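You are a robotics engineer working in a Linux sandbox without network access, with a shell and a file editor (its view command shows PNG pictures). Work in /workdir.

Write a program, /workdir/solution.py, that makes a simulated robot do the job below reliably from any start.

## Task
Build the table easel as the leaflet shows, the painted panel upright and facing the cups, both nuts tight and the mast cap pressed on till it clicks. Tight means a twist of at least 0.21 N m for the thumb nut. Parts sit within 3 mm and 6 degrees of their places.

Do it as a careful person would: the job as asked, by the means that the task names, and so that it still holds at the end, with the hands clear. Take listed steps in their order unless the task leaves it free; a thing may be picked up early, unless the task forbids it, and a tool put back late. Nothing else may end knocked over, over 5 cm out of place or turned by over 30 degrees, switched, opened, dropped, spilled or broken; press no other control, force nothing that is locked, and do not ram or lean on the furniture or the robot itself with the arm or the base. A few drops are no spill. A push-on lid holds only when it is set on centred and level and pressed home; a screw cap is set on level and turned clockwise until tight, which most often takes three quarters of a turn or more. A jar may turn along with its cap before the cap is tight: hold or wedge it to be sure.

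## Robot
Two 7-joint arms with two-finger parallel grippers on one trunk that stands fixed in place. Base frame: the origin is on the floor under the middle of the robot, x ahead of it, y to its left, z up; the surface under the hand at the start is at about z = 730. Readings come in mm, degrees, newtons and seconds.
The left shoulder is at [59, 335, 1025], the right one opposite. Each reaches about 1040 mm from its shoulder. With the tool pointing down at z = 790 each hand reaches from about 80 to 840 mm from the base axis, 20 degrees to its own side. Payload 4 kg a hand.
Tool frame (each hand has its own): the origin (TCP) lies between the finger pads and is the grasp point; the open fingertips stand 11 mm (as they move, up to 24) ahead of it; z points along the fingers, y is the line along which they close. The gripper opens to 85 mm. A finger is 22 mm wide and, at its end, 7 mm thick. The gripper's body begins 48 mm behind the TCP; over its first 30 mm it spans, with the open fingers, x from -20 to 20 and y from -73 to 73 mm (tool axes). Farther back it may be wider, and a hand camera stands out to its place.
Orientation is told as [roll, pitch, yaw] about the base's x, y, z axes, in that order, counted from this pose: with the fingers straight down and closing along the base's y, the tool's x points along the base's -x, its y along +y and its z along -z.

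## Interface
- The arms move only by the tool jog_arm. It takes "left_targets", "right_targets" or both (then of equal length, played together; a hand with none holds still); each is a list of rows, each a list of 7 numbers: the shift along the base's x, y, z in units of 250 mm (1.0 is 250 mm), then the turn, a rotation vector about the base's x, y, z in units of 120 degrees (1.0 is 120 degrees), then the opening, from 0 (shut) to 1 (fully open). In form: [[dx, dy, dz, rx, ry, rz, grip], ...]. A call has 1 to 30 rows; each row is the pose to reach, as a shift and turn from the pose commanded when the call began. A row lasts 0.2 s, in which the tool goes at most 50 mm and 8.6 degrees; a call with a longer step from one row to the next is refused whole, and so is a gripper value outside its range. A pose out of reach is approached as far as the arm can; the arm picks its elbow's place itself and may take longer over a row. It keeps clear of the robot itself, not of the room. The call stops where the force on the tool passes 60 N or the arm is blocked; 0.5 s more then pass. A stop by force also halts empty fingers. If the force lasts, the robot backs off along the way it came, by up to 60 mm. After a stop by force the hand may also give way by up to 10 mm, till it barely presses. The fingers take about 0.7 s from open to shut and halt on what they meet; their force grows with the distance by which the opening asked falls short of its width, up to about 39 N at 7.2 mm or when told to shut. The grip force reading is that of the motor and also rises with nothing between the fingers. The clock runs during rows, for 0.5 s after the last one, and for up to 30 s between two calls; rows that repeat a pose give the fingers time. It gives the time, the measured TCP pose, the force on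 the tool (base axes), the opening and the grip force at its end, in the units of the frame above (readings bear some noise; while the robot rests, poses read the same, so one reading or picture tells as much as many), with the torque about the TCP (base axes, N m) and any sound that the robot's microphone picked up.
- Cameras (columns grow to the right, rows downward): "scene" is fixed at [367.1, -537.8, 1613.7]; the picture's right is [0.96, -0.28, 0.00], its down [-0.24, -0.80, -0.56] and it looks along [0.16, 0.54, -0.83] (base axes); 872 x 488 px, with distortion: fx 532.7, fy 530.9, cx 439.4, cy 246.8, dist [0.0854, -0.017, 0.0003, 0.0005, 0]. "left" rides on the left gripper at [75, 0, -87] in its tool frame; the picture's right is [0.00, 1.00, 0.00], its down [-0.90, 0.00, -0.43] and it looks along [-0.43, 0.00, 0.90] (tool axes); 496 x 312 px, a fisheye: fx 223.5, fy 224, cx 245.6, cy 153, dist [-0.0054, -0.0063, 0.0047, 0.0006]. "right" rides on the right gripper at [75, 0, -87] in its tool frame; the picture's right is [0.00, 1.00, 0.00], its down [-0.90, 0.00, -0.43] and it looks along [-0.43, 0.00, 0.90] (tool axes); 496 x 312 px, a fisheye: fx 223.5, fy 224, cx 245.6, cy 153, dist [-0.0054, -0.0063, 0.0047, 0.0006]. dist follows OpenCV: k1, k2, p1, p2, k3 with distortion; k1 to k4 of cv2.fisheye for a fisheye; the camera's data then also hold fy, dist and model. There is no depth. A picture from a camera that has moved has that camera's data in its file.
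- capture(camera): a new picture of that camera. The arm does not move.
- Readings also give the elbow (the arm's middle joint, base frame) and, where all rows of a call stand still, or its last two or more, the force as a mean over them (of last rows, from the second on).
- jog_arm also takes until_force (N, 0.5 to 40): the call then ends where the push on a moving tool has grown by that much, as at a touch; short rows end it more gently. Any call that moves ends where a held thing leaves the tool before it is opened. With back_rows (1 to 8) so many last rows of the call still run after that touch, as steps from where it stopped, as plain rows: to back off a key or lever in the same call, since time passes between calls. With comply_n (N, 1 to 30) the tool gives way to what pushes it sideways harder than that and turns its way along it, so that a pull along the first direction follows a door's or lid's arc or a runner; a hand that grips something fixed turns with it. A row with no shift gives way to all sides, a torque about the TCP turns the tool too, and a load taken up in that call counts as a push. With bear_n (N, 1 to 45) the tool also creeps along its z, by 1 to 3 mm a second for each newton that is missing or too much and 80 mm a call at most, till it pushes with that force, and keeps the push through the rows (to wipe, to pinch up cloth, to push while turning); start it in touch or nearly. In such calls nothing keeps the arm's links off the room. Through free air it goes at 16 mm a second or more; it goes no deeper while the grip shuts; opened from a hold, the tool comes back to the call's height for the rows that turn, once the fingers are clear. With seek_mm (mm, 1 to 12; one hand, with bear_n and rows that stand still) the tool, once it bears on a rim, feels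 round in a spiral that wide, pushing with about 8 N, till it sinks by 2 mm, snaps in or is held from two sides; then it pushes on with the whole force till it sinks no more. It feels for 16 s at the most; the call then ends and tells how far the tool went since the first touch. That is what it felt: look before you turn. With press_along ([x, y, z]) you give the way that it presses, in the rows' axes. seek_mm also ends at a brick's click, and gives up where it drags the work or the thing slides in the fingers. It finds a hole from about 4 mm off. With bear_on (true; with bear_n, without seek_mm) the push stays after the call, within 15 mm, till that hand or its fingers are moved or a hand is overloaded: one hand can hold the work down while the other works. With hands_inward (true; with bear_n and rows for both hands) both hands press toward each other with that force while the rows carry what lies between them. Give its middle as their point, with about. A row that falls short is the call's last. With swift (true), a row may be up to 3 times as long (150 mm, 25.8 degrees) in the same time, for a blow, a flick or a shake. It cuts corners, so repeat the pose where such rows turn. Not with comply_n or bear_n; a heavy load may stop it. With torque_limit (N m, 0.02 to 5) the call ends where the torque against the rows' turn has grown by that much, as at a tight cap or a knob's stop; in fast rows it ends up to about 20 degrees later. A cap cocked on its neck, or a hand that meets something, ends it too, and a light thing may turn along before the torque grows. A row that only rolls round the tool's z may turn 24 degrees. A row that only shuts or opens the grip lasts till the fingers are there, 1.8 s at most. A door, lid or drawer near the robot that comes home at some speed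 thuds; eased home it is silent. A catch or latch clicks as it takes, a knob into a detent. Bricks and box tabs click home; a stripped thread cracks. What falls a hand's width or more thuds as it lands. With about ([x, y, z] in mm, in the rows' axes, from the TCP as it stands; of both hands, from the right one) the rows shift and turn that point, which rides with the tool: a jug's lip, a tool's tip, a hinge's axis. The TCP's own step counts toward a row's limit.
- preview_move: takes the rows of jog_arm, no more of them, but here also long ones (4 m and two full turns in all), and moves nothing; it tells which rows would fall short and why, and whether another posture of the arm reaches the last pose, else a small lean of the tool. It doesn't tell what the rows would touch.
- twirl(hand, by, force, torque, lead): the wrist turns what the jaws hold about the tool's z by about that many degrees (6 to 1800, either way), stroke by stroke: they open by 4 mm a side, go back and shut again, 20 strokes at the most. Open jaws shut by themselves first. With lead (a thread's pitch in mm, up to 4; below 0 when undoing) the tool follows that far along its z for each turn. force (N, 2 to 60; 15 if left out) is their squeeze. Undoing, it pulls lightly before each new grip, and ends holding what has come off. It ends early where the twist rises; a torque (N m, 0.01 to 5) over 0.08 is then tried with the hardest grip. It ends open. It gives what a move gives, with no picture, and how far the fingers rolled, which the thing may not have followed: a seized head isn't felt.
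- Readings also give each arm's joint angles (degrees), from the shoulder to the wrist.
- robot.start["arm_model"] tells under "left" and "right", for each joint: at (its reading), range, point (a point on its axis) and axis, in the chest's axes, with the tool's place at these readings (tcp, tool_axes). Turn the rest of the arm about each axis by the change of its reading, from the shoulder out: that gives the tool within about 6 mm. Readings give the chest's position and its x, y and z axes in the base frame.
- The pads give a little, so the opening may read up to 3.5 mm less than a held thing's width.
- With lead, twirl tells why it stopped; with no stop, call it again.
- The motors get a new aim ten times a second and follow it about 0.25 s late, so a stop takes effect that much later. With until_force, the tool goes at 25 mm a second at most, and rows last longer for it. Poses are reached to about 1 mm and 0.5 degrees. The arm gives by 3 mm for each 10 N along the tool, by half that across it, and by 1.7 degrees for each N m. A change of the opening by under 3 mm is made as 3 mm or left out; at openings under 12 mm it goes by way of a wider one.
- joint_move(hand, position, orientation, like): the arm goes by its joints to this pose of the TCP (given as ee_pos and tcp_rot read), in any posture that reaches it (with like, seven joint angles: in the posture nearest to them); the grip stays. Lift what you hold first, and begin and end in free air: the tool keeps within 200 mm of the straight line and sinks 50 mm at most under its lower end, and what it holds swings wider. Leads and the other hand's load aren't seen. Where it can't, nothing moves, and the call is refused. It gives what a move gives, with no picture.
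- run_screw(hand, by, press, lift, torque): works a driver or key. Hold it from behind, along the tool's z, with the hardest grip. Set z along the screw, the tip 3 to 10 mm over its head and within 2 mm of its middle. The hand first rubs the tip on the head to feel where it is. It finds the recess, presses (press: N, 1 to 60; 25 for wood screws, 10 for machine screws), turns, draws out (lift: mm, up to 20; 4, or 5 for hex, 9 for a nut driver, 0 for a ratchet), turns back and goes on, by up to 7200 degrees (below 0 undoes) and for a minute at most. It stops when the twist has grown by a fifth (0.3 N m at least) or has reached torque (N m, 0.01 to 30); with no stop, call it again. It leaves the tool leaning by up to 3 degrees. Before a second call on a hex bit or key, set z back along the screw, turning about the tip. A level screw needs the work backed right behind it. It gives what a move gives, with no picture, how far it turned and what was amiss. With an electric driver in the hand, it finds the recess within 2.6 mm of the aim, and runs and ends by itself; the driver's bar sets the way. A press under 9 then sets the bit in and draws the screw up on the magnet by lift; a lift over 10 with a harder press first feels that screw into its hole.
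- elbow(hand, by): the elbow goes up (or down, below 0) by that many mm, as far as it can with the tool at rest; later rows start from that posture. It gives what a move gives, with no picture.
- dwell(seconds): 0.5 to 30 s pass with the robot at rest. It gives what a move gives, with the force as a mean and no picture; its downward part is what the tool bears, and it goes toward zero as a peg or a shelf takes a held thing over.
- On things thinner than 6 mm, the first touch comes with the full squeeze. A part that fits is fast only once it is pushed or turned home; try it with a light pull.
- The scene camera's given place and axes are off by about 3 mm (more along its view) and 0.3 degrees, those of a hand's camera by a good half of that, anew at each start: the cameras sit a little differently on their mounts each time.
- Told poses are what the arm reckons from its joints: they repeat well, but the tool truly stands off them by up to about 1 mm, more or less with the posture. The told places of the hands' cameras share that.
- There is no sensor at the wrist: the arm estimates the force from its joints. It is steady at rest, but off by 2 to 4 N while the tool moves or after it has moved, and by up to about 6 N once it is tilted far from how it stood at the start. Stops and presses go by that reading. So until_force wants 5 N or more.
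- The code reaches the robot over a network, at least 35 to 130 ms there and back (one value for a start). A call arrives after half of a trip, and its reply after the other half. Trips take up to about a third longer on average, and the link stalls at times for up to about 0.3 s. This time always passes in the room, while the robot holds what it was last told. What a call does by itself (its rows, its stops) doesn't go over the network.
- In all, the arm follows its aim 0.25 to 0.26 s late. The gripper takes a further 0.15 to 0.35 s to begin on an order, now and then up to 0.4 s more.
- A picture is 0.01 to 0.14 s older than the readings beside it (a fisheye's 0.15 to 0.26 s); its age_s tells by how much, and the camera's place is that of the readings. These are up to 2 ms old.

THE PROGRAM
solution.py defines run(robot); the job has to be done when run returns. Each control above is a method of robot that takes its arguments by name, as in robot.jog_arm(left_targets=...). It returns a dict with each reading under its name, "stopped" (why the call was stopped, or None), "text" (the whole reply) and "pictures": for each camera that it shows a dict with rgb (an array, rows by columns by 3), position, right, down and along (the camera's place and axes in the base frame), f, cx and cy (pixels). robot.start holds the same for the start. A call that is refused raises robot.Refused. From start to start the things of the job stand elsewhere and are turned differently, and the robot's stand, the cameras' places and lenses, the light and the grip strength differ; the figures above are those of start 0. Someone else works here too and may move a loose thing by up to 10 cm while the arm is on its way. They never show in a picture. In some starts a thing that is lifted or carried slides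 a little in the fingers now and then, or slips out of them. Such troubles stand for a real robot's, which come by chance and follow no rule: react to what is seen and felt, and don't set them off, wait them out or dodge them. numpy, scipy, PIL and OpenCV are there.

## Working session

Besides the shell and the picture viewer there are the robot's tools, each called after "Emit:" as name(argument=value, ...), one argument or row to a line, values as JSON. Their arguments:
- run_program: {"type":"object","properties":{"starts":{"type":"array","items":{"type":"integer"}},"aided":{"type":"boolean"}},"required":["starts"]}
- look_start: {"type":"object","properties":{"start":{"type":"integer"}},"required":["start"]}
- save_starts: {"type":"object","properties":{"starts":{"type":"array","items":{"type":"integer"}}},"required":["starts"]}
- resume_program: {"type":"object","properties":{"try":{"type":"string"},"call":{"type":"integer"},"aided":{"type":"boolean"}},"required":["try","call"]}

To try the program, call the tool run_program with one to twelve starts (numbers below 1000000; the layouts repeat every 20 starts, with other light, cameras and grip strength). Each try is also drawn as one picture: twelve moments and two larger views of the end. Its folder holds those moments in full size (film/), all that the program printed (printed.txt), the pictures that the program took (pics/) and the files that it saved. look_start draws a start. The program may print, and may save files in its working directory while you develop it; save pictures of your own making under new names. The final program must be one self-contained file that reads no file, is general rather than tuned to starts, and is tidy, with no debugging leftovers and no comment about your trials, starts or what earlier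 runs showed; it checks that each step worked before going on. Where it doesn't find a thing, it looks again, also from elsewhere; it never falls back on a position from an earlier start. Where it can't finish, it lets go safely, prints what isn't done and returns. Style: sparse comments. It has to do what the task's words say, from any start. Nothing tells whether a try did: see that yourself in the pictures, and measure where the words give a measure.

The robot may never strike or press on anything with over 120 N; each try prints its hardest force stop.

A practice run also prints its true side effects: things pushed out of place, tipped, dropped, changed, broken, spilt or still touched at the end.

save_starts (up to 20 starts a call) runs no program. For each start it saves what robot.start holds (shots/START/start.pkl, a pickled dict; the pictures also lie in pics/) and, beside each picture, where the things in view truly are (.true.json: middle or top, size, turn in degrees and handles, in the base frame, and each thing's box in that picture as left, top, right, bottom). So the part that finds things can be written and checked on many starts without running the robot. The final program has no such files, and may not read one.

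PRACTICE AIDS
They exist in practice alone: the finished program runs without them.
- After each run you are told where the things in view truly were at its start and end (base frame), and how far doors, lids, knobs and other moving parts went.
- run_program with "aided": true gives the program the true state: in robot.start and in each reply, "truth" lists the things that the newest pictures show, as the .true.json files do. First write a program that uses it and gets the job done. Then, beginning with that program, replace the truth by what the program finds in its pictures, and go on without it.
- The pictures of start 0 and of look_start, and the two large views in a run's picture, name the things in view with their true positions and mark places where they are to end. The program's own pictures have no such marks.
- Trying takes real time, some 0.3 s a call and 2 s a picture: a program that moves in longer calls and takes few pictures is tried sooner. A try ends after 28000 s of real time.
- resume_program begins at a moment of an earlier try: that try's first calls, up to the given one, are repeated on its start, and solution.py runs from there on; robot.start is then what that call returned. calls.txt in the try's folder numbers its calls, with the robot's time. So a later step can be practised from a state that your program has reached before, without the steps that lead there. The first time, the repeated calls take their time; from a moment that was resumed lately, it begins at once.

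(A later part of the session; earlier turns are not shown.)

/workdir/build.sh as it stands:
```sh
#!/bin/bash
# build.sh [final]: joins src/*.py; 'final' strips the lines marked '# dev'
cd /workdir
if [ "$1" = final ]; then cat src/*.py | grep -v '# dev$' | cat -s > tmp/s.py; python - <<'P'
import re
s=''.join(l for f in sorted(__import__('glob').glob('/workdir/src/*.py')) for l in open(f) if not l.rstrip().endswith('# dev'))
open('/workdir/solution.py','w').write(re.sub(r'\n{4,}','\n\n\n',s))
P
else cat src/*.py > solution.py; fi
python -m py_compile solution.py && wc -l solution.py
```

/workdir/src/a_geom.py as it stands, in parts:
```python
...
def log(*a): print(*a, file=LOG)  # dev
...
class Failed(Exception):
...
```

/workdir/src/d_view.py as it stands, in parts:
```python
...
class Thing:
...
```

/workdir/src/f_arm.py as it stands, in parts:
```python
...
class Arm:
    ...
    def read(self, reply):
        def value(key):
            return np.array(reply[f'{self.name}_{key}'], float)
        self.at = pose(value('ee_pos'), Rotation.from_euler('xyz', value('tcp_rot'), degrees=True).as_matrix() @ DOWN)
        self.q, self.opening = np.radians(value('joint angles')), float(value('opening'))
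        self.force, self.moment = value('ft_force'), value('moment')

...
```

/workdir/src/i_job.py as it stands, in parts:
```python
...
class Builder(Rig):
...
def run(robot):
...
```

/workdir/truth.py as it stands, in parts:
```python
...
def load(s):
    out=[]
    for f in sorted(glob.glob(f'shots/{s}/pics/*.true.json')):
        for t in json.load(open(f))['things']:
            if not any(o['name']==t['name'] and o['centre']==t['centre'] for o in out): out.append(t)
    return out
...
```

```bash
cd /workdir && cat src/i_job.py; cat t13.py; cat dev.py; cat ed.py
```

```text
# ---------------------------------------------------------------- building

# The leaflet's steps: a part, and on which side of the easel it goes.
STEPS = [(kind, side) for kind, sides in (
    ('upright', SIDES), ('peg', SIDES), ('ledge', [0]), ('rail', [0]), ('washer', SIDES), ('nut', SIDES), ('mast', [0]),
    ('peg', [0]), ('panel', [0]), ('clamp', [0]), ('cap', [0]), ('cup', SIDES)) for side in sides]
SEARCH = [np.zeros(3)] + [n * r for r, k in ((.7, 4), (1.4, 6), (2.2, 9)) for n in circle(k)[np.argsort(np.arange(k) % 3, kind='stable')]]
PITCH, TIGHT = 1.2, .36
LEAN, SWEEP = 3., 6.


class Site:
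    """Where a part first meets its place (entry), where it is let go (handed), where it ends, and what guides it.

    Over the last `lead` mm before its entry it is already between other parts.
    """

    def __init__(self, kind, entry, final, guides, lead=0., rest=0.):
        self.kind, self.entry, self.final, self.guides, self.lead = kind, entry, final, guides, lead
        self.way = unit(final[:3, 3] - entry[:3, 3])
        self.handed = shifted(final, -self.way * rest)
        self.track = [self.before(lead + (12 if rest else 22)), self.before(3), self.before(-12 * (kind == 'ledge')), self.handed]
        if kind == 'panel':
            self.track.insert(0, shifted(self.track[0], entry[:3, 0] * -45))

    def before(self, distance):
        # The ledge comes over the studs leaning toward the robot, which spares the arm's reach.
        lean = np.interp(distance, (-12, -5, 3, 25), (0, LEAN, LEAN, 12)) * (self.kind == 'ledge')
        return turned(shifted(self.entry, -self.way * distance), self.entry[:3, 1] * -lean)

    def short(self, thing):
        """How far a held part still has to go."""
        return self.way @ (self.handed[:3, 3] - thing.T[:3, 3])


class Builder(Rig):
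    def site(self, kind, side):
        def on(thing, at, depth, R=LEVEL, **more):
            final = thing.T @ pose(at, R)
            return Site(kind, final @ pose(Z * depth), final, [thing], **more)

        def across(height):
            a, b = (place(post.T, Z * height) for post in posts)
            return pose((a + b) / 2, swing(Y, (b - a) * [1, 1, 0]))

        posts = [self.fitted.get(('upright', s)) for s in SIDES]
        post, ledge, rail, mast = (self.fitted.get(key) for key in (('upright', side), ('ledge', 0), ('rail', 0), ('mast', 0)))
        if kind == 'upright':
            return on(self.base, (0, side * POST, 0), 20)
        if kind == 'peg':
            return on(post, (-10, 0, 32), -29.3, LYING) if side else on(rail, (13, 0, 11), -29.3, LYING.T, rest=14)
        if kind == 'ledge':
            return Site(kind, across(146), across(35.5), posts, 38)
        if kind == 'rail':
            return Site(kind, across(184), across(146), posts)
        if kind in ('washer', 'nut'):
            return Site(kind, *[pose(place(post.T, Z * z)) for z in (184, 171 if kind == 'washer' else 179)], [post])
        if kind == 'mast':
            return on(rail, (0, 0, 22), 21)
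        if kind == 'panel':
            return on(ledge, (-21.5, 0, 10), 10, lead=10)
        if kind == 'clamp':
            return on(mast, (0, 0, 28), 28, lead=9)
        if kind == 'cap':
            return on(mast, (0, 0, 56), 9)
        return on(self.base, (-80, side * 36, -5), 5)

    def loose(self, kind):
        return [t for t in self.things if t.kind == kind and t not in self.fitted.values()]

    # ------------------------------------------------------------ keeping track

    def follow_easel(self, views, guides=()):
        """Brings the easel, and then the parts that are to guide the next one, in line with the pictures."""
        built = list(self.fitted.values())
        refine(self.base, views, self.things, (5, 4, 3, 2), doubt((2., 2., .1), (.01, .01, .6)), riders=built)
        for thing in guides:
            R, step = thing.T[:3, :3], next((k for k, t in self.fitted.items() if t is thing), None)
            if thing.kind == 'upright':
                trust = doubt((.5, .5, .15), (1., 1., 1.), R, R @ (-Z * 10 - thing.shape.middle))
                refine(thing, views, self.things, (6, 4, 3, 2, 1.5), trust, self.site(*step).final)
            elif step:
                refine(thing, views, self.things, (5, 4, 3, 2, 1.5), doubt((1.5, 1.5, .25), (.4, .4, .7)))

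    def follow_load(self, arm, view):
        """Measures how the part sits in the fingers."""
        thing, grip = arm.thing, arm.plan.grip
        R = arm.at[:3, :3]
        trust = doubt((1.5, .25, .7), (.4, 4., .6), R, place(arm.at, Z * (tip(grip.width) - 6)) - thing.middle)
        refine(thing, [view], self.things, (7, 5, 4, 3, 2, 1.5), trust)
        arm.hold = inv(arm.at) @ thing.T

    # ------------------------------------------------------------ taking and letting go

    def confirm(self, thing, view):
        """Makes sure that a thing is still there, and measures its place once more."""
        seen, others = Thing(thing.kind, thing.T), [t for t in self.things if t is not thing]
        refine(seen, [view], others, (6, 4, 3, 2, 1.5), doubt((2., 2., .4), (.7, .7, 2.) if levelled(thing, others) else 2.))
        if support(seen, [view], others)[1] > 40 and merit(seen, [view], others) < .33:
            self.note('not there', [view], [thing])  # dev
            raise Astray
        was = thing.T  # dev
        thing.T = seen.T
        self.note('take', [view], [thing], offset(thing.T, was, thing.shape.middle).round(1))  # dev

    def take(self, thing, way):
        arm, grip = way.arm, way.grip
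        self.use(arm)
        arm.grip = way.gapes[0]
        tool = thing.T @ way.taken
        self.reach(arm, backed(tool), [tool, lifted(arm, thing, tool)])
        self.confirm(thing, self.look(arm))
        tool = thing.T @ way.taken
        self.move(arm, backed(tool, 22))
        if self.feel(arm, tool) and gap(arm.at, tool)[0] > 2.5:
            log('   blocked', gap(arm.at, tool), arm.force)  # dev
            self.move(arm, backed(tool))
            raise Astray
        self.jaws(arm, grip.width - 4 if thing.kind == 'cup' else 0)
        log('   grip', arm.opening, grip.width, offset(arm.at, tool, np.zeros(3)))  # dev
        if not -4 < arm.opening - grip.width < 2.5:
            self.jaws(arm, way.gapes[0])
            self.move(arm, backed(tool))
            raise Astray
        # The fingers centre a part and square it up, but leave it as it was along the pads.
        miss = offset(inv(tool) @ arm.at, np.eye(4), np.zeros(3)) * [1, 0, 1, 0, 1, 0]
        arm.thing, arm.plan, arm.hold = thing, way, inv(way.given @ pose(miss[:3], rot(miss[3:])))
        self.move(arm, lifted(arm, thing, arm.aim))

    def let_go(self, arm, then=None):
        thing, arm.thing = arm.thing, None
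        thing.views = []
        self.jaws(arm, arm.plan.gapes[1])
        if then:
            then(arm, thing)
        self.jog({arm: between(arm.aim, withdrawn(arm, arm.aim))})

    def stages(self, thing):
        """Poses on free spots of the mat in which a part would be easier to take."""
        spots = place(self.mat.T, grid((-120, 121), (-330, 331), 30, 0.).reshape(-1, 3))
        spots = spots[place(inv(self.base.T), spots)[:, 0] < 0]
        solids = Solids.join(t.shape.bulk.moved(t.T) for t in self.things if t not in (thing, self.mat))
        free = np.minimum(solids.distance(spots + Z * 5).min(1), solids.distance(spots + Z * 100).min(1) - 40)
        spots, free = spots[free > 25], free[free > 25]
        cost = np.abs(spots[:, 1]) / 4 + np.abs(spots[:, 0] - 480) / 3 - np.minimum(free, 40 + thing.shape.radius) * 3
        chosen = []
        for spot in spots[np.argsort(cost)]:
            if len(chosen) < 7 and all(norm(spot - p) > 70 for p in chosen):
                chosen.append(spot)
        if thing.kind not in ROUND:
            chosen.insert(2, np.r_[thing.middle[:2], ground(thing.middle, self.things)])
        rests = [RESTS[thing.kind][0][0] if thing.kind != 'clamp' else rot(Y * 11.5)]
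        if thing.T[2, :3] @ rests[0][2] < .6:
            rests += [LYING] if thing.kind in ROUND else [rot((X if thing.kind == 'clamp' else Y) * s * 90) for s in SIDES]
        for rest, spot, yaw in itertools.product(rests, chosen, (0, 90, 180, 270)):
            if yaw == 0 or thing.kind not in ROUND or rest is not LEVEL:
                R = rot(Z * yaw) @ rest
                T = pose(spot - R @ thing.shape.middle * [1, 1, 0] - Z * (thing.shape.hull @ R[2]).min(), R)
                if solids.distance(place(T, thing.shape.hull)).min() > 6:
                    yield T

    def restage(self, thing, track=None):
        """Puts a part down elsewhere, or another way up, so that it can be taken for its place."""
        room = self.room(None, thing)
        for final in self.stages(thing) if thing.kind != 'panel' else ():
            upright = final[2, :3] @ RESTS[thing.kind][0][0][2] > .9
            way = plan(self.arms, room, thing, [shifted(final, Z * 35), final], 12)
            if way and (not upright or not track or plan(self.arms, room, Thing(thing.kind, final), track, 12)):
                break
        else:
            raise Failed(f'there is no way to take the {thing.kind}')
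        log('restage', thing.kind, describe(way, thing.T, final))  # dev
        arm = way.arm
        self.take(thing, way)
        self.reach(arm, shifted(final, Z * 35) @ inv(arm.hold), [final @ inv(arm.hold)])
        view = self.look(arm)
        self.follow_load(arm, view)
        self.note('stage', [view], [thing])  # dev
        self.move(arm, shifted(final, Z * 8) @ inv(arm.hold))
        self.feel(arm, shifted(final, -Z * .5) @ inv(arm.hold), 6, 2)
        thing.T = final
        self.let_go(arm)
        self.inspect(thing, 1)
        return True

    # ------------------------------------------------------------ putting together

    def bring(self, arm, T, touching=False):
        self.move(arm, T @ inv(arm.hold), touching=touching)

    def sight(self, arm, step, views):
        """Measures the held part and its place, with a new picture and the earlier ones that still hold."""
        views.append(self.look(arm))
        old, hold = self.site(*step), arm.hold  # dev
        self.follow_load(arm, views[-1])
        self.follow_easel(views, self.site(*step).guides)
        site = self.site(*step)  # dev
        self.note('sight', views[-1:], [arm.thing] + site.guides, 'hold', offset(arm.hold, hold, np.zeros(3)).round(1), 'site', offset(site.entry, old.entry, np.zeros(3)).round(1))  # dev
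        return self.site(*step)

    def approach(self, arm, step):
        """Carries the held part to just before its place, looking past it on the way."""
        site, views = self.site(*step), []
        tool, *then = site.track @ inv(arm.hold)
        past = shifted(tool, X * -55 if step[0] == 'ledge' else (tool[:3, 0] @ site.way * site.way - tool[:3, 0]) * 35)
        clear = self.room(arm).admits(self.balls(arm), [past] + between(past, tool, 10), 3)
        if step[0] in ('peg', 'panel') or not clear or arm.stretch(past) > REACH or not self.travel(arm, past, [tool, *then]):
            self.reach(arm, tool, then)
        site = self.sight(arm, step, views)
        if step[0] == 'panel':
            self.bring(arm, shifted(site.track[1], site.entry[:3, 0] * 2))
            site = self.sight(arm, step, views)
            self.feel(arm, shifted(site.before(4), site.entry[:3, 0] * 2) @ inv(arm.hold))
            return site
        self.move(arm, site.track[0] @ inv(arm.hold), site.before(site.lead + 9) @ inv(arm.hold))
        site = self.sight(arm, step, views)
        if site.lead:
            self.feel(arm, site.before(4) @ inv(arm.hold))
        return site

    def insert(self, arm, step):
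        """Brings the held part into its place. Where it catches, it is drawn back and tried a little to the side."""
        thing, site = arm.thing, self.approach(arm, step)
        for attempt, aside in enumerate(SEARCH):
            aside = swing(Z, site.way) @ aside
            start, inside, nearly, home = (shifted(T, aside + site.way * d) @ inv(arm.hold) for T, d in (
                (site.entry, -3), (site.entry, 3), (site.handed, -2), (site.handed, 1)))
            if thing.kind == 'ledge':
                entered = self.sweep(arm, step, SIDES[attempt % 2])
            elif thing.kind == 'peg':
                self.move(arm, start)
                entered = self.probe(arm, step, shifted(inside, site.way * 4))
            else:
                self.move(arm, start)
                entered = True
            if entered:
                if thing.kind == 'ledge':
                    nearly, home = (shifted(site.final, site.way * d) @ inv(arm.hold) for d in (-2, 1))
                path = between(arm.aim, inside, 1.5) if thing.kind not in ('ledge', 'peg') else [arm.aim]
                stopped = self.jog({arm: path + between(path[-1], nearly, 5) + between(nearly, home, 1.5)}, True, until_force=7)
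                off = thing.T[:3, 3] - site.final[:3, 3] + site.way * site.short(thing)  # dev
                log('   try', attempt, bool(stopped), 'left %.1f' % site.short(thing), 'off', off.round(1), arm.force, arm.moment)  # dev
                if site.short(thing) < (5.5 if thing.kind == 'cap' else 2.5):
                    return
            self.bring(arm, shifted(thing.T, site.way * (site.way @ (site.before(3)[:3, 3] - thing.T[:3, 3]))), True)
            if attempt % 3 == 1 or thing.kind in ('ledge', 'peg'):
                site = self.sight(arm, step, [])
        raise Failed(f'the {thing.kind} does not go in')

    def probe(self, arm, step, tool):
        """Starts a peg in its hole. The loose easel yields before much is felt, so a picture has to tell."""
        site = self.site(*step)
        guide = Thing(site.guides[0].kind, site.guides[0].T)
        before = arm.force  # dev
        stopped = self.feel(arm, tool, 5, 1.5)
        view = self.look(arm)
        self.follow_load(arm, view)
        others = [t for t in self.things if t is not site.guides[0]]
        refine(guide, [view], others, (8, 6, 4, 3, 2), doubt((4., 1., .3), (.5, 1., .5), self.base.T[:3, :3]))
        depth = site.way @ (arm.thing.T[:3, 3] - site.entry[:3, 3] - guide.middle + site.guides[0].middle)
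        self.note('probe', [view], [arm.thing, guide], stopped, 'depth %.1f' % depth, guide.middle - site.guides[0].middle, arm.force - before)  # dev
        return depth > 4

    def sweep(self, arm, step, side):
        """Rests the ledge on the posts, a little off, and draws it across: they lean till their edges catch in the holes."""
        site, thing = self.site(*step), arm.thing
        way = site.entry[:3, :3] @ [1, side, 0]
        self.bring(arm, shifted(site.before(3), way * -1.5))
        self.feel(arm, shifted(arm.aim, site.way * 6), 5, 1.)
        log('   landed %.1f' % (site.short(thing) - 110.5), arm.force, arm.moment)  # dev
        self.jog({arm: between(arm.aim, shifted(arm.aim, way * SWEEP + site.way), 1.5)}, True)
< truncated lines 274-341 >
....look(arm)
        was = thing.T  # dev
        self.follow_easel([view], [thing])
        self.note('done', [view], [thing], offset(thing.T, was, thing.shape.middle).round(1))  # dev
        if kind == 'nut':
            self.tighten(thing)
        if kind == 'cap' and 'snap' not in self.heard:
            self.press(arm, thing)

    def shove(self, arm, peg):
        """Pushes the started rear peg home with the side of the shut fingers."""
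        site, room = self.site('peg', 0), Room([peg])
        back = next(d for d in np.arange(0, 40, .5) if room.admits(hand_balls(3), [shifted(arm.aim, -site.way * d)], .5))
        touch = shifted(arm.aim, -site.way * back)
        self.move(arm, shifted(touch, -site.way * 3))
        self.jaws(arm, 3)
        stopped = self.feel(arm, shifted(touch, site.way * (site.way @ (site.final[:3, 3] - peg.T[:3, 3]) + 1)), 6, 2)
        log('   shoved', back, stopped, gap(touch, arm.at), arm.force)  # dev
        self.move(arm, shifted(arm.aim, -site.way * 4))

    def press(self, arm, cap):
        """Presses the cap home with the fingertips."""
        arm.grip = 3
        top, R = place(cap.T, Z * sum(cap.shape.dome)), arm.aim[:3, :3]
        tool = pose(top - R[:, 2] * tip(3), R)
        self.move(arm, shifted(tool, Z * 15))
        self.jaws(arm, 3)
        for force in (20, 40):
            self.feel(arm, shifted(tool, -Z * 20), force, 2.5)
            log('   pressed', arm.at[2, 3] - tool[2, 3], arm.force)  # dev
            self.move(arm, shifted(tool, Z * 8))
            if 'snap' in self.heard:
                break
        self.move(arm, arm.within_reach(shifted(tool, Z * 50)))
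        self.note('pressed', [self.look(arm)], [cap])  # dev

    # ------------------------------------------------------------ the nuts

    def stroke(self, arm, q, tool, nut, degrees, row=None):
        """The poses of a turn about the nut's axis, as far as the arm can follow them, and the last posture."""
        upright = angle(tool[:3, 2], -Z) < 1
        row = row or (23. if upright else 8.)
        axis, about = (-tool[:3, 2], tool[:3, 3]) if upright else (Z, nut.middle)
        n = int(np.ceil(abs(degrees) / row))
        poses = [shifted(turned(tool, axis * a, about), Z * PITCH * a / 360) for a in np.arange(1, n + 1) * -degrees / n]
        room, balls = self.room(arm, nut), hand_balls(38)
        postures = arm.follow(q, list(itertools.takewhile(lambda T: arm.stretch(T) < REACH - 2 and room.admits(balls, [T]), poses)))
        postures = list(itertools.takewhile(lambda p: arm.slack(p) > min(7, arm.slack(q) - .5), postures))
        return poses[:len(postures)], postures[-1] if postures else q

    def turn(self, arm, nut, degrees, torque=.25, row=None):
        """Turns the held nut clockwise. Tells how far it went and whether it stopped at the torque."""
        poses = self.stroke(arm, arm.q, arm.aim, nut, degrees, row)[0]
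        if not poses:
            return 0., False
        steps = [arm.aim] + poses
        before = arm.moment  # dev
        stopped = self.jog({arm: poses}, True, torque_limit=torque)
        k = min(range(len(steps)), key=lambda i: gap(steps[i], arm.at)[1])
        went = k * gap(*steps[:2])[1]
        log('   turn %.0f of %.0f' % (went, len(poses) * gap(*steps[:2])[1]), bool(stopped), before, arm.moment, arm.force, arm.at[:3, 3], arm.opening)  # dev
        return went, bool(stopped)

    def wrench(self, nut):
        """The arm, its first pose and the length of the longest strokes with which it can turn a nut."""
        for lean, sweep in ((0, 300), (0, 200), (7, 160), (7, 120), (14, 120), (14, 90), (21, 90), (21, 60), (28, 60)):
            for arm in sorted(self.arms, key=lambda a: norm(a.shoulder - nut.middle)):
                inward = unit((arm.shoulder - nut.middle) * [1, 1, 0])
                if arm.stretch(pose(nut.middle + Z * 20, rot(cross(Z, inward) * lean) @ DOWN)) > REACH:
                    continue
                for yaw in range(0, 360, 20) if lean == 0 else (0, 180):
                    R = rot(cross(Z, inward) * lean) @ swing(-X, inward) @ rot(Z * yaw) @ DOWN
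                    tool = turned(pose(place(nut.T, Z * 8.5) - R[:, 2] * (tip(27) - 4), R), Z * sweep / 2, nut.middle)
                    room = self.room(arm, nut)
                    q = arm.route(arm.q, arm.aim, backed(tool, 25), hand_balls(38), room, [tool])[1]
                    if q is not None and len(self.stroke(arm, q, tool, nut, sweep)[0]) * (8 if lean else 23) >= sweep:
                        log('   wrench', arm.name, lean, sweep, yaw)  # dev
                        return arm, tool, sweep
        raise Failed('a nut is out of reach')

    def tighten(self, nut):
        self.use(min(self.arms, key=lambda a: norm(a.shoulder - nut.middle)))
        arm, first, sweep = self.wrench(nut)
        self.use(arm)
        arm.grip, total, snug = 38, 0., 0
        self.travel(arm, backed(first, 25))
        self.feel(arm, first)
        while total < 3600:
            self.jaws(arm, 0)
            went, stopped = self.turn(arm, nut, 50, TIGHT, 2.5) if snug else self.turn(arm, nut, sweep)
            total += went
            nut.T, first = (shifted(T, -Z * PITCH * went / 360) for T in (nut.T, first))
            self.jaws(arm, 38)
            snug += stopped
            if snug > 2:
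                break
            if not snug or went > 20:
                back = self.stroke(arm, arm.q, arm.aim, nut, -went)[0]
                self.jog({arm: [shifted(T, Z * (first[2, 3] - T[2, 3])) for T in back]})
                self.move(arm, first) if gap(arm.aim, first)[0] > 1 or gap(arm.aim, first)[1] > 1 else None
        self.jog({arm: between(arm.aim, withdrawn(arm, arm.aim))})
        view = self.look(arm)
        self.note('tight', [view], [nut], total)  # dev

    def prepare(self):
        """Fetches the parts that would be hard to reach behind the finished easel."""
        for thing in list(self.things):
            x, y, _ = place(inv(self.base.T), thing.middle)
            if thing.kind in KIT and x > 40 and abs(y) < 190:
                self.persist(self.restage, lambda: thing)

    def build(self):
        self.survey()
        for thing in self.things:
            thing.views = self.views
        self.note('survey', self.views[2:], [])  # dev
        self.views = []
        self.prepare()
        for step in STEPS:
            if step[0] in SKIP or step in SKIP: continue  # dev
            self.fit(step)
            self.views = []
        for arm in self.arms:
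            self.park(arm)


def describe(way, start, final):  # dev
    def one(T): return '(z%s x%s s%.0f)' % (T[:3, 2].round(1), T[:3, 0].round(1), way.arm.stretch(T))  # dev
    return ' '.join([way.arm.name, 'w%g' % way.grip.width, str(way.grip.spot), 'c%.1f' % way.grip.cost, one(start @ way.taken), one(final @ way.given), str(way.gapes)])  # dev
# dev
# dev
SKIP = ()  # dev
def run(robot):
    exec(open('/workdir/trial.py').read(), globals(), dict(robot=robot))  # dev
    builder = Builder(robot)
    try:
        builder.build()
    except Failed as reason:
        print('Not finished:', reason)
        log('FAILED', reason)  # dev
# offline test of the whole motion logic with perfect knowledge: t13.py layouts (one = verbose)
import dev
from dev import *
VERB=len(sys.argv)<3
out=[]
def say(*a):
    s=' '.join(map(str,a))
    if VERB:
        if not s.startswith(('   try','   grip','   turn','   landed','   swept','   back','   p')): print(s)
    elif s.startswith('restage'): out.append('R:'+s.split()[1])
    elif s.startswith('   wrench') and ' 0 300' not in s: out.append('w%s/%s'%tuple(s.split()[2:4]))
dev.log=say
class Robot:
    def preview_move(s,**k): return {'text':''}
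    def joint_move(s,hand,position,orientation,like):
        a=[a for a in s.b.arms if a.name==hand][0]; s.b.reply['t']+=np.degrees(np.abs(a.q-a.home).max())/20+1; a.q=a.home; a.at=a.rest; s.b.resets+=1
class Sim(Builder):
    resets=0; spun=0
    def read(s,r): pass
    def jog(s,paths,touching=False,**o):
        for a,p in paths.items():
            Q=a.follow(a.q,p); s.reply['t']+=.2*len(p)+.8
            if 'torque_limit' in o:
                s.spun+=len(p)*gap(a.aim,p[0])[1]
            if len(Q)<len(p): say('SHORT',len(Q),len(p),np.degrees(a.q).round(),p[-1][:3,3],a.stretch(p[-1])); out.append('SHORT'); return 'out of reach'
            if a.thing or not touching:
                room=Room([t for t in s.things if t is not a.thing and t is not s.target])
                if not room.admits(hand_balls(round(a.opening if a.thing else a.grip)),p,-1): say('HIT',p[-1][:3,3]); out.append('HIT:%s'%s.target.kind)
            a.q,a.aim,a.at=Q[-1],p[-1],p[-1]
            if a.thing: a.thing.T=a.at@a.hold
            if 'torque_limit' in o and s.spun>2100: return 'torque'
        return ''
    def jaws(s,a,w): a.grip=w; a.opening=max(w,s.width); s.reply['t']+=1.3
    def look(s,a): s.pics+=1
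    def note(s,*a): pass
    def follow_load(s,*a): pass
    def follow_easel(s,*a): pass
    def inspect(s,t,n):
        for _ in range(n): s.vantage(t.middle,130+t.shape.radius)
    def confirm(s,thing,view): pass
    def take(s,thing,way): s.width=way.grip.width; s.target=thing; s.spun=0; Builder.take(s,thing,way)
    def probe(s,arm,step,tool): s.feel(arm,tool); return True
    def recover(s,t): raise Failed('astray')
    def verify(s,*a): pass
    def press(s,*a): pass
for n in map(int,sys.argv[1:]):
    V,T,O=world(n); r=Robot(); r.start=pickle.load(open('shots/%d/start.pkl'%n,'rb')); b=r.b=Sim(r); b.things=T; b.mat=T[0]; b.base=T[1]; b.pics=0; b.target=T[0]; out.clear(); t0=time.time()
    for t in truths(V,'cup'):
        if sum(q.kind=='cup' for q in T)<2 and all(norm(q.middle-t['centre'])>15 for q in T): T.append(at('cup',t['centre']))
    for t in list(T): T+=fixtures(t,b.mat)
    if hasattr(b,'prepare'): b.prepare()
    for step in STEPS:
        try: b.fit(step)
        except Failed as e:
            say('FAIL',step,e); out.append('FAIL:%s%d(%s)'%(*step,str(e)[:24]))
            th=next((a.thing for a in b.arms if a.thing),None) or b.fitted.get(step) or b.loose(step[0])[0]; th.T=b.site(*step).final; b.fitted[step]=th
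            for a in b.arms: a.thing=None; a.q,a.aim,a.at=a.home,a.rest,a.rest
    print(n,O[:2],'t%d p%d u%d cpu%d'%(b.reply['t'],b.pics,b.resets,time.time()-t0),*out,flush=True)
import glob,pickle,sys,time,os
os.environ.setdefault('OPENBLAS_NUM_THREADS','1')
exec(''.join(open(f).read() for f in sorted(glob.glob('/workdir/src/*.py'))))
np.set_printoptions(precision=2,suppress=True,linewidth=190)
CAM=pose(EYE,np.array([[0,1,0],[-.9037,0,-.4281],[-.4281,0,.9037]]).T)
def views_of(path):
    P=pickle.load(open(path,'rb')); M={'left':Mount(),'right':Mount()}; out=[]; fs={}
    names=sorted(glob.glob(os.path.dirname(path)+'/pics/*.png'))[-len(P):]
    for c,name in zip(P,names+[None]*99):
        if c['model']!='fisheye': out.append(None); continue
        if 'hands' in c: h=c['cam']; p,R,w=c['hands'][h]; tool=pose(p,R)
        else:
            h='left' if 'left' in name else 'right'; w=85
            tool=pose(c['position'],np.array([c[k] for k in ('right','down','along')]).T)@inv(CAM)
        v=View(c,tool,w,M[h]); v.truth=c.get('truth'); v.hand=h; v.hands=c.get('hands'); out.append(v)
    return out
def survey(n): return views_of(glob.glob(f'/workdir/runs/01[23]_start{n}/pics.pkl')[0])
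def draw(view,things,s=4,crop=None,others=None,pad=15,size=None):
    uv=np.concatenate([view.project(place(t.T,t.shape.hull)) for t in (crop or things)])
    x0,y0=np.maximum(uv.min(0)-pad,0).astype(int); x1,y1=np.minimum(uv.max(0)+pad,[496,312]).astype(int)
    if x1<=x0+3 or y1<=y0+3: return np.zeros((8,8,3),np.uint8)
    if size: s=size/max(x1-x0,y1-y0)
    im=cv2.resize(view.rgb[y0:y1,x0:x1],None,fx=s,fy=s,interpolation=cv2.INTER_CUBIC)
    for t in things:
        p,a,r=t.outline(view,things if others is None else others)
        for q,k in zip(view.project(place(t.T,p)),r):
            u,v=((q-[x0,y0]+.5)*s-.5).round().astype(int); im[max(v,0):max(v+2,0),max(u,0):max(u+2,0)]=(0,0,255) if k else (0,160,0)
    return im
def sheet(ims,out='tmp/a.png',width=1700):
    rows=[[]]
    for i in ims:
        if sum(j.shape[1]+4 for j in rows[-1])+i.shape[1]>width and rows[-1]: rows.append([])
        rows[-1].append(i)
    rs=[]
    for r in rows:
        h=max(i.shape[0] for i in r); rs.append(np.hstack([np.pad(i,((0,h-i.shape[0]),(0,4),(0,0))) for i in r]))
    w=max(r.shape[1] for r in rs)
    cv2.imwrite('/workdir/'+out,np.vstack([np.pad(r,((0,4),(0,w-r.shape[1]),(0,0))) for r in rs])[...,::-1])
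def at(kind,c,R=np.eye(3)): return Thing(kind,pose(np.array(c,float)-R@SHAPES[kind].middle,R))
def kit(O):
    O=np.array(O,float); L=rot(Y*90)
    return [Thing('base',pose(O+[610,55,768])),at('upright',O+[552,240,752],L),at('upright',O+[552,296,752],L),at('mast',O+[462,427,749],L),
      at('peg',O+[503,-125,750],L),at('peg',O+[503,-177,750],L),at('peg',O+[487,-229,750],L.T),at('washer',O+[415,-135,752]),at('washer',O+[415,-185,752])]
def origin(v): return np.array(min([t for t in v.truth if 'upright' in t['name']],key=lambda t:t['centre'][1])['centre'])-[552,240,752]
def table(thing,views,others,least=6):
    """mean residual (mm) per straight edge or circle"""
    acc={}
    for v in views:
        p,a,r=thing.outline(v,others)
        if not len(p): continue
        f,s,k=v.edges(place(thing.T,p),a@thing.T[:3,:3].T,2.5)
        E=thing.shape.edges
        for q,n,ff,ss,kk in zip(p,a,f,s,k):
            if ss<6 or kk<1.0: continue
            d=norm(E[:,0]-q); i=d.argmin()
            if d[i]>1e-6: key='sil z%d'%(round(q[2]/12)*12); acc.setdefault(key,[]).append(ff/kk); continue
            e=E[i]; m=e[1] if abs(e[1]@n)>abs(e[2]@n) else e[2]; o=e[2] if m is e[1] else e[1]
            if abs(m@n)<.85: continue
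            if np.abs(m).max()>.9999: j=np.abs(m).argmax(); key='%s=%g(%s)'%('xyz'[j],round(q[j],1),'+' if m[j]>0 else '-'); acc.setdefault(key,[]).append(ff/kk/n[j])
            else: key='round %s'%np.round(q@np.abs(e[2]),1)+('o' if not thing.shape.cuts.__len__() or np.abs(thing.shape.cuts.distance(q[None])).min()>.01 else 'i'); acc.setdefault(key,[]).append(ff/kk/(m@n))
    print(thing.kind,'  '.join('%s:%+.2f/%d'%(k,np.median(x),len(x)) for k,x in sorted(acc.items()) if len(x)>=least))
def world(n):
    V=survey(n); T,M=pickle.load(open('/workdir/tmp/things%d.pkl'%n,'rb'))
    V[0].mount.error,V[1].mount.error=M
    return V,[Thing(*t) for t in T],origin(V[0])
def truths(V,name):
    return list({tuple(t['centre']):t for v in V for t in v.truth if name in t['name']}.values())
def P(f): return '/workdir/src/'+[n for n in __import__('os').listdir('/workdir/src') if n.startswith(f)][0]
def sub(f,a,b,n=1):
    f=P(f); s=open(f).read(); assert s.count(a)>=1,(f,a); open(f,'w').write(s.replace(a,b) if n==0 else s.replace(a,b,n))
def cut(f,a,b,new):
    f=P(f); s=open(f).read(); i=s.index(a); j=s.index(b,i+1); open(f,'w').write(s[:i]+new+s[j:])
```

```bash
cd /workdir && sed -n 270,345p src/i_job.py; ls runs | tail -30
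```

```text
        self.bring(arm, shifted(site.before(3), way * -1.5))
        self.feel(arm, shifted(arm.aim, site.way * 6), 5, 1.)
        log('   landed %.1f' % (site.short(thing) - 110.5), arm.force, arm.moment)  # dev
        self.jog({arm: between(arm.aim, shifted(arm.aim, way * SWEEP + site.way), 1.5)}, True)
        log('   swept %.1f' % (site.short(thing) - 110.5), arm.force, arm.moment)  # dev
        depth = site.way @ ((arm.aim @ arm.hold)[:3, 3] - site.entry[:3, 3])
        self.jog({arm: between(arm.aim, site.before(-depth - 1) @ inv(arm.hold), 2, 1.5)}, True)
        log('   back %.1f' % (site.short(thing) - 110.5), arm.force, arm.moment)  # dev
        stopped = self.feel(arm, site.before(-8) @ inv(arm.hold), 6, 2.)
        view = self.look(arm)
        self.follow_load(arm, view)
        depths = [site.way @ (place(thing.T, Y * s * POST) - site.entry[:3, 3]) for s in SIDES]
        self.note('swept', [view], [thing], stopped, np.array(depths), arm.force, arm.moment)  # dev
        return min(depths) > 3

    def examined(self, thing):
        if not thing.checked and thing.kind != 'panel' and (thing.kind in ('nut', 'cap', 'cup') or not levelled(thing, self.things)):
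            self.inspect(thing, 1 if thing.T[2, 2] > .98 else 2)
        thing.checked = True
        return thing

    def persist(self, action, choose):
        """Repeats an action till it tells that it is done, and finds the chosen part again if it goes astray."""
        for _ in range(8):
            thing = choose()
            try:
                self.unwind()
                if action(self.examined(thing)):
                    return
            except Astray:
                for arm in self.arms:
                    if arm.thing:
                        arm.thing, thing.fallen = None, True
                self.recover(thing)
                thing.checked = False
        raise Failed(f'the {thing.kind} could not be put in place')

    def fit(self, step):
        def choose():
            final, things = self.site(*step).final, self.loose(step[0])
            if not things:
                raise Failed(f'no {step[0]} was found')
            return min(things, key=lambda t: norm(t.middle - final[:3, 3]) - 100 * (t.T[:3, 2] @ final[:3, 2]))

        def attempt(thing):
            track = self.site(*step).track
            way = plan(self.arms, self.room(None, thing), thing, track)
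            if not way:
                self.restage(thing, track)
                return False
            log('plan', step, describe(way, thing.T, track[-1]))  # dev
            self.take(thing, way)
            self.heard = ''
            self.insert(way.arm, step)
            self.finish(way.arm, step)
            return True

        self.persist(attempt, choose)

    def finish(self, arm, step):
        thing, kind = arm.thing, step[0]
        if kind == 'nut':
            self.turn(arm, thing, 90)
        if kind == 'cap' and 'snap' not in self.heard:
            self.feel(arm, shifted(arm.aim, -Z * 7), 10, 1.5)
            log('   pushed', self.site(*step).short(thing), arm.force)  # dev
        self.let_go(arm, self.shove if step == ('peg', 0) else None)
        thing.T = self.site(*step).final
        if kind == 'washer':
            thing.T = shifted(thing.T, -Z * 3)
        self.fitted[step] = thing
        view = self.look(arm)
        was = thing.T  # dev
        self.follow_easel([view], [thing])
        self.note('done', [view], [thing], offset(thing.T, was, thing.shape.middle).round(1))  # dev
        if kind == 'nut':
008_start1
009_start1
009_start15
010_start12
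010_start5
010_start6
011_start12
011_start25
011_start5
011_start6
012_start0
012_start1
012_start2
012_start3
012_start4
012_start5
012_start6
012_start7
012_start8
012_start9
013_start10
013_start11
013_start12
013_start13
013_start14
013_start15
013_start16
013_start17
013_start18
013_start19
```

```bash
cd /workdir && cat > devrun.py <<'E'
# exec'd at the beginning of run() in dev builds: state dumps, tracebacks
import pickle as _pk, traceback as _tb, time as _tm, resource as _rs
_START={485.8:0,510.0:1,478.2:2,537.3:3,444.1:4,489.9:5,482.6:6,493.1:7,509.9:8,453.8:9,454.6:10,449.4:11,433.2:12,487.6:13,523.0:14,486.1:15,501.3:16,517.5:18,483.2:19}
def _dump(b,tag):
    st=dict(t=b.reply['t'],things=[(t.kind,t.T,t.checked,t.fallen) for t in b.things],fitted={k:b.things.index(t) for k,t in b.fitted.items() if t in b.things},
        arms=[(a.aim,a.grip,a.mount.error,a.mount.grey,a.mount.patch) for a in b.arms],shots=getattr(b,'shots',-1))
    with open('states.pkl','ab') as f: _pk.dump((tag,st),f)
def _load(b,path,tag):
    with open(path,'rb') as f:
        while True:
            k,st=_pk.load(f)
            if k==tag: break
    b.things=[]
    for kind,T,c,fa in st['things']:
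        t=Thing(kind,T); t.checked,t.fallen=c,fa; b.things.append(t)
    b.fitted={k:b.things[i] for k,i in st['fitted'].items()}; b.mat,b.base=b.things[:2]
    for a,(aim,g,e,grey,patch) in zip(b.arms,st['arms']): a.aim,a.grip,a.mount.error,a.mount.grey,a.mount.patch=aim,g,e,grey,patch
    b.shots=st['shots']
_fit0=Builder.fit
def _fit(s,step):
    _dump(s,step); log('== %s t=%.1f cpu=%.0f mem=%d'%(step,s.reply['t'],_tm.process_time(),_rs.getrusage(0).ru_maxrss/1024)); return _fit0(s,step)
Builder.fit=_fit
_build0=Builder.build
def _build(s):
    try: return _build0(s)
    except Failed: raise
    except Exception: log(_tb.format_exc()); raise Failed('crash')
Builder.build=_build
E
cat > trial.py <<'E'
exec(open('/workdir/devrun.py').read(), globals())
n=_START.get(round(robot.start['left_ee_pos'][0],1))
log('start',n)
if n in (14,4,7,9): globals()['SKIP']=('ledge','panel')
E
./build.sh && cat all13.sh && time ./all13.sh
```

```text
1983 solution.py
#!/bin/bash
python t13.py 0 2 4 6 8 10 12 14 16 18 > tmp/p0.txt 2>&1 &
python t13.py 1 3 5 7 9 11 13 15 17 19 > tmp/p1.txt 2>&1; wait; sort -n tmp/p0.txt tmp/p1.txt
0 [50.  0.] t659 p77 u3 cpu8 HIT:cap
1 [0. 0.] t635 p79 u2 cpu13
2 [  0. 100.] t695 p85 u4 cpu11 R:cup R:upright
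3 [-50. 100.] t681 p82 u3 cpu12 R:upright
4 [-100. -100.] t666 p80 u3 cpu13 R:peg HIT:cap
5 [-50.   0.] t654 p82 u2 cpu12 R:upright HIT:cap
6 [-50.   0.] t652 p81 u1 cpu12 R:upright HIT:cap
7 [50. 50.] t702 p80 u3 cpu8
8 [-50. -50.] t660 p82 u4 cpu9 R:cup
9 [ 50. 100.] t701 p83 u2 cpu10 R:cup SHORT HIT:cap
10 [-100.  100.] t642 p77 u4 cpu18 FAIL:upright1(there is no way to take )
11 [-50. -50.] t687 p82 u7 cpu10 R:cup HIT:cap
12 [-50.   0.] t673 p80 u2 cpu16 R:upright
13 [50. 50.] t689 p79 u1 cpu10 w0/200 SHORT
14 [100. -50.] t840 p79 u2 cpu13 R:upright FAIL:ledge0(there is no way to take ) w7/120 w7/120 HIT:cap
15 [0. 0.] t643 p79 u4 cpu10 HIT:cap
16 [100.  50.] t842 p83 u2 cpu9 R:cup w14/90 R:mast HIT:cap
17 [50. 50.] t738 p77 u3 cpu6 w0/200 HIT:cap
18 [ 0. 50.] t709 p84 u3 cpu15 R:upright R:upright SHORT HIT:cap
19 [-50. 100.] t711 p84 u4 cpu10 R:cup R:upright HIT:cap
real	2m9.958s
user	3m54.203s
sys	0m0.336s
```

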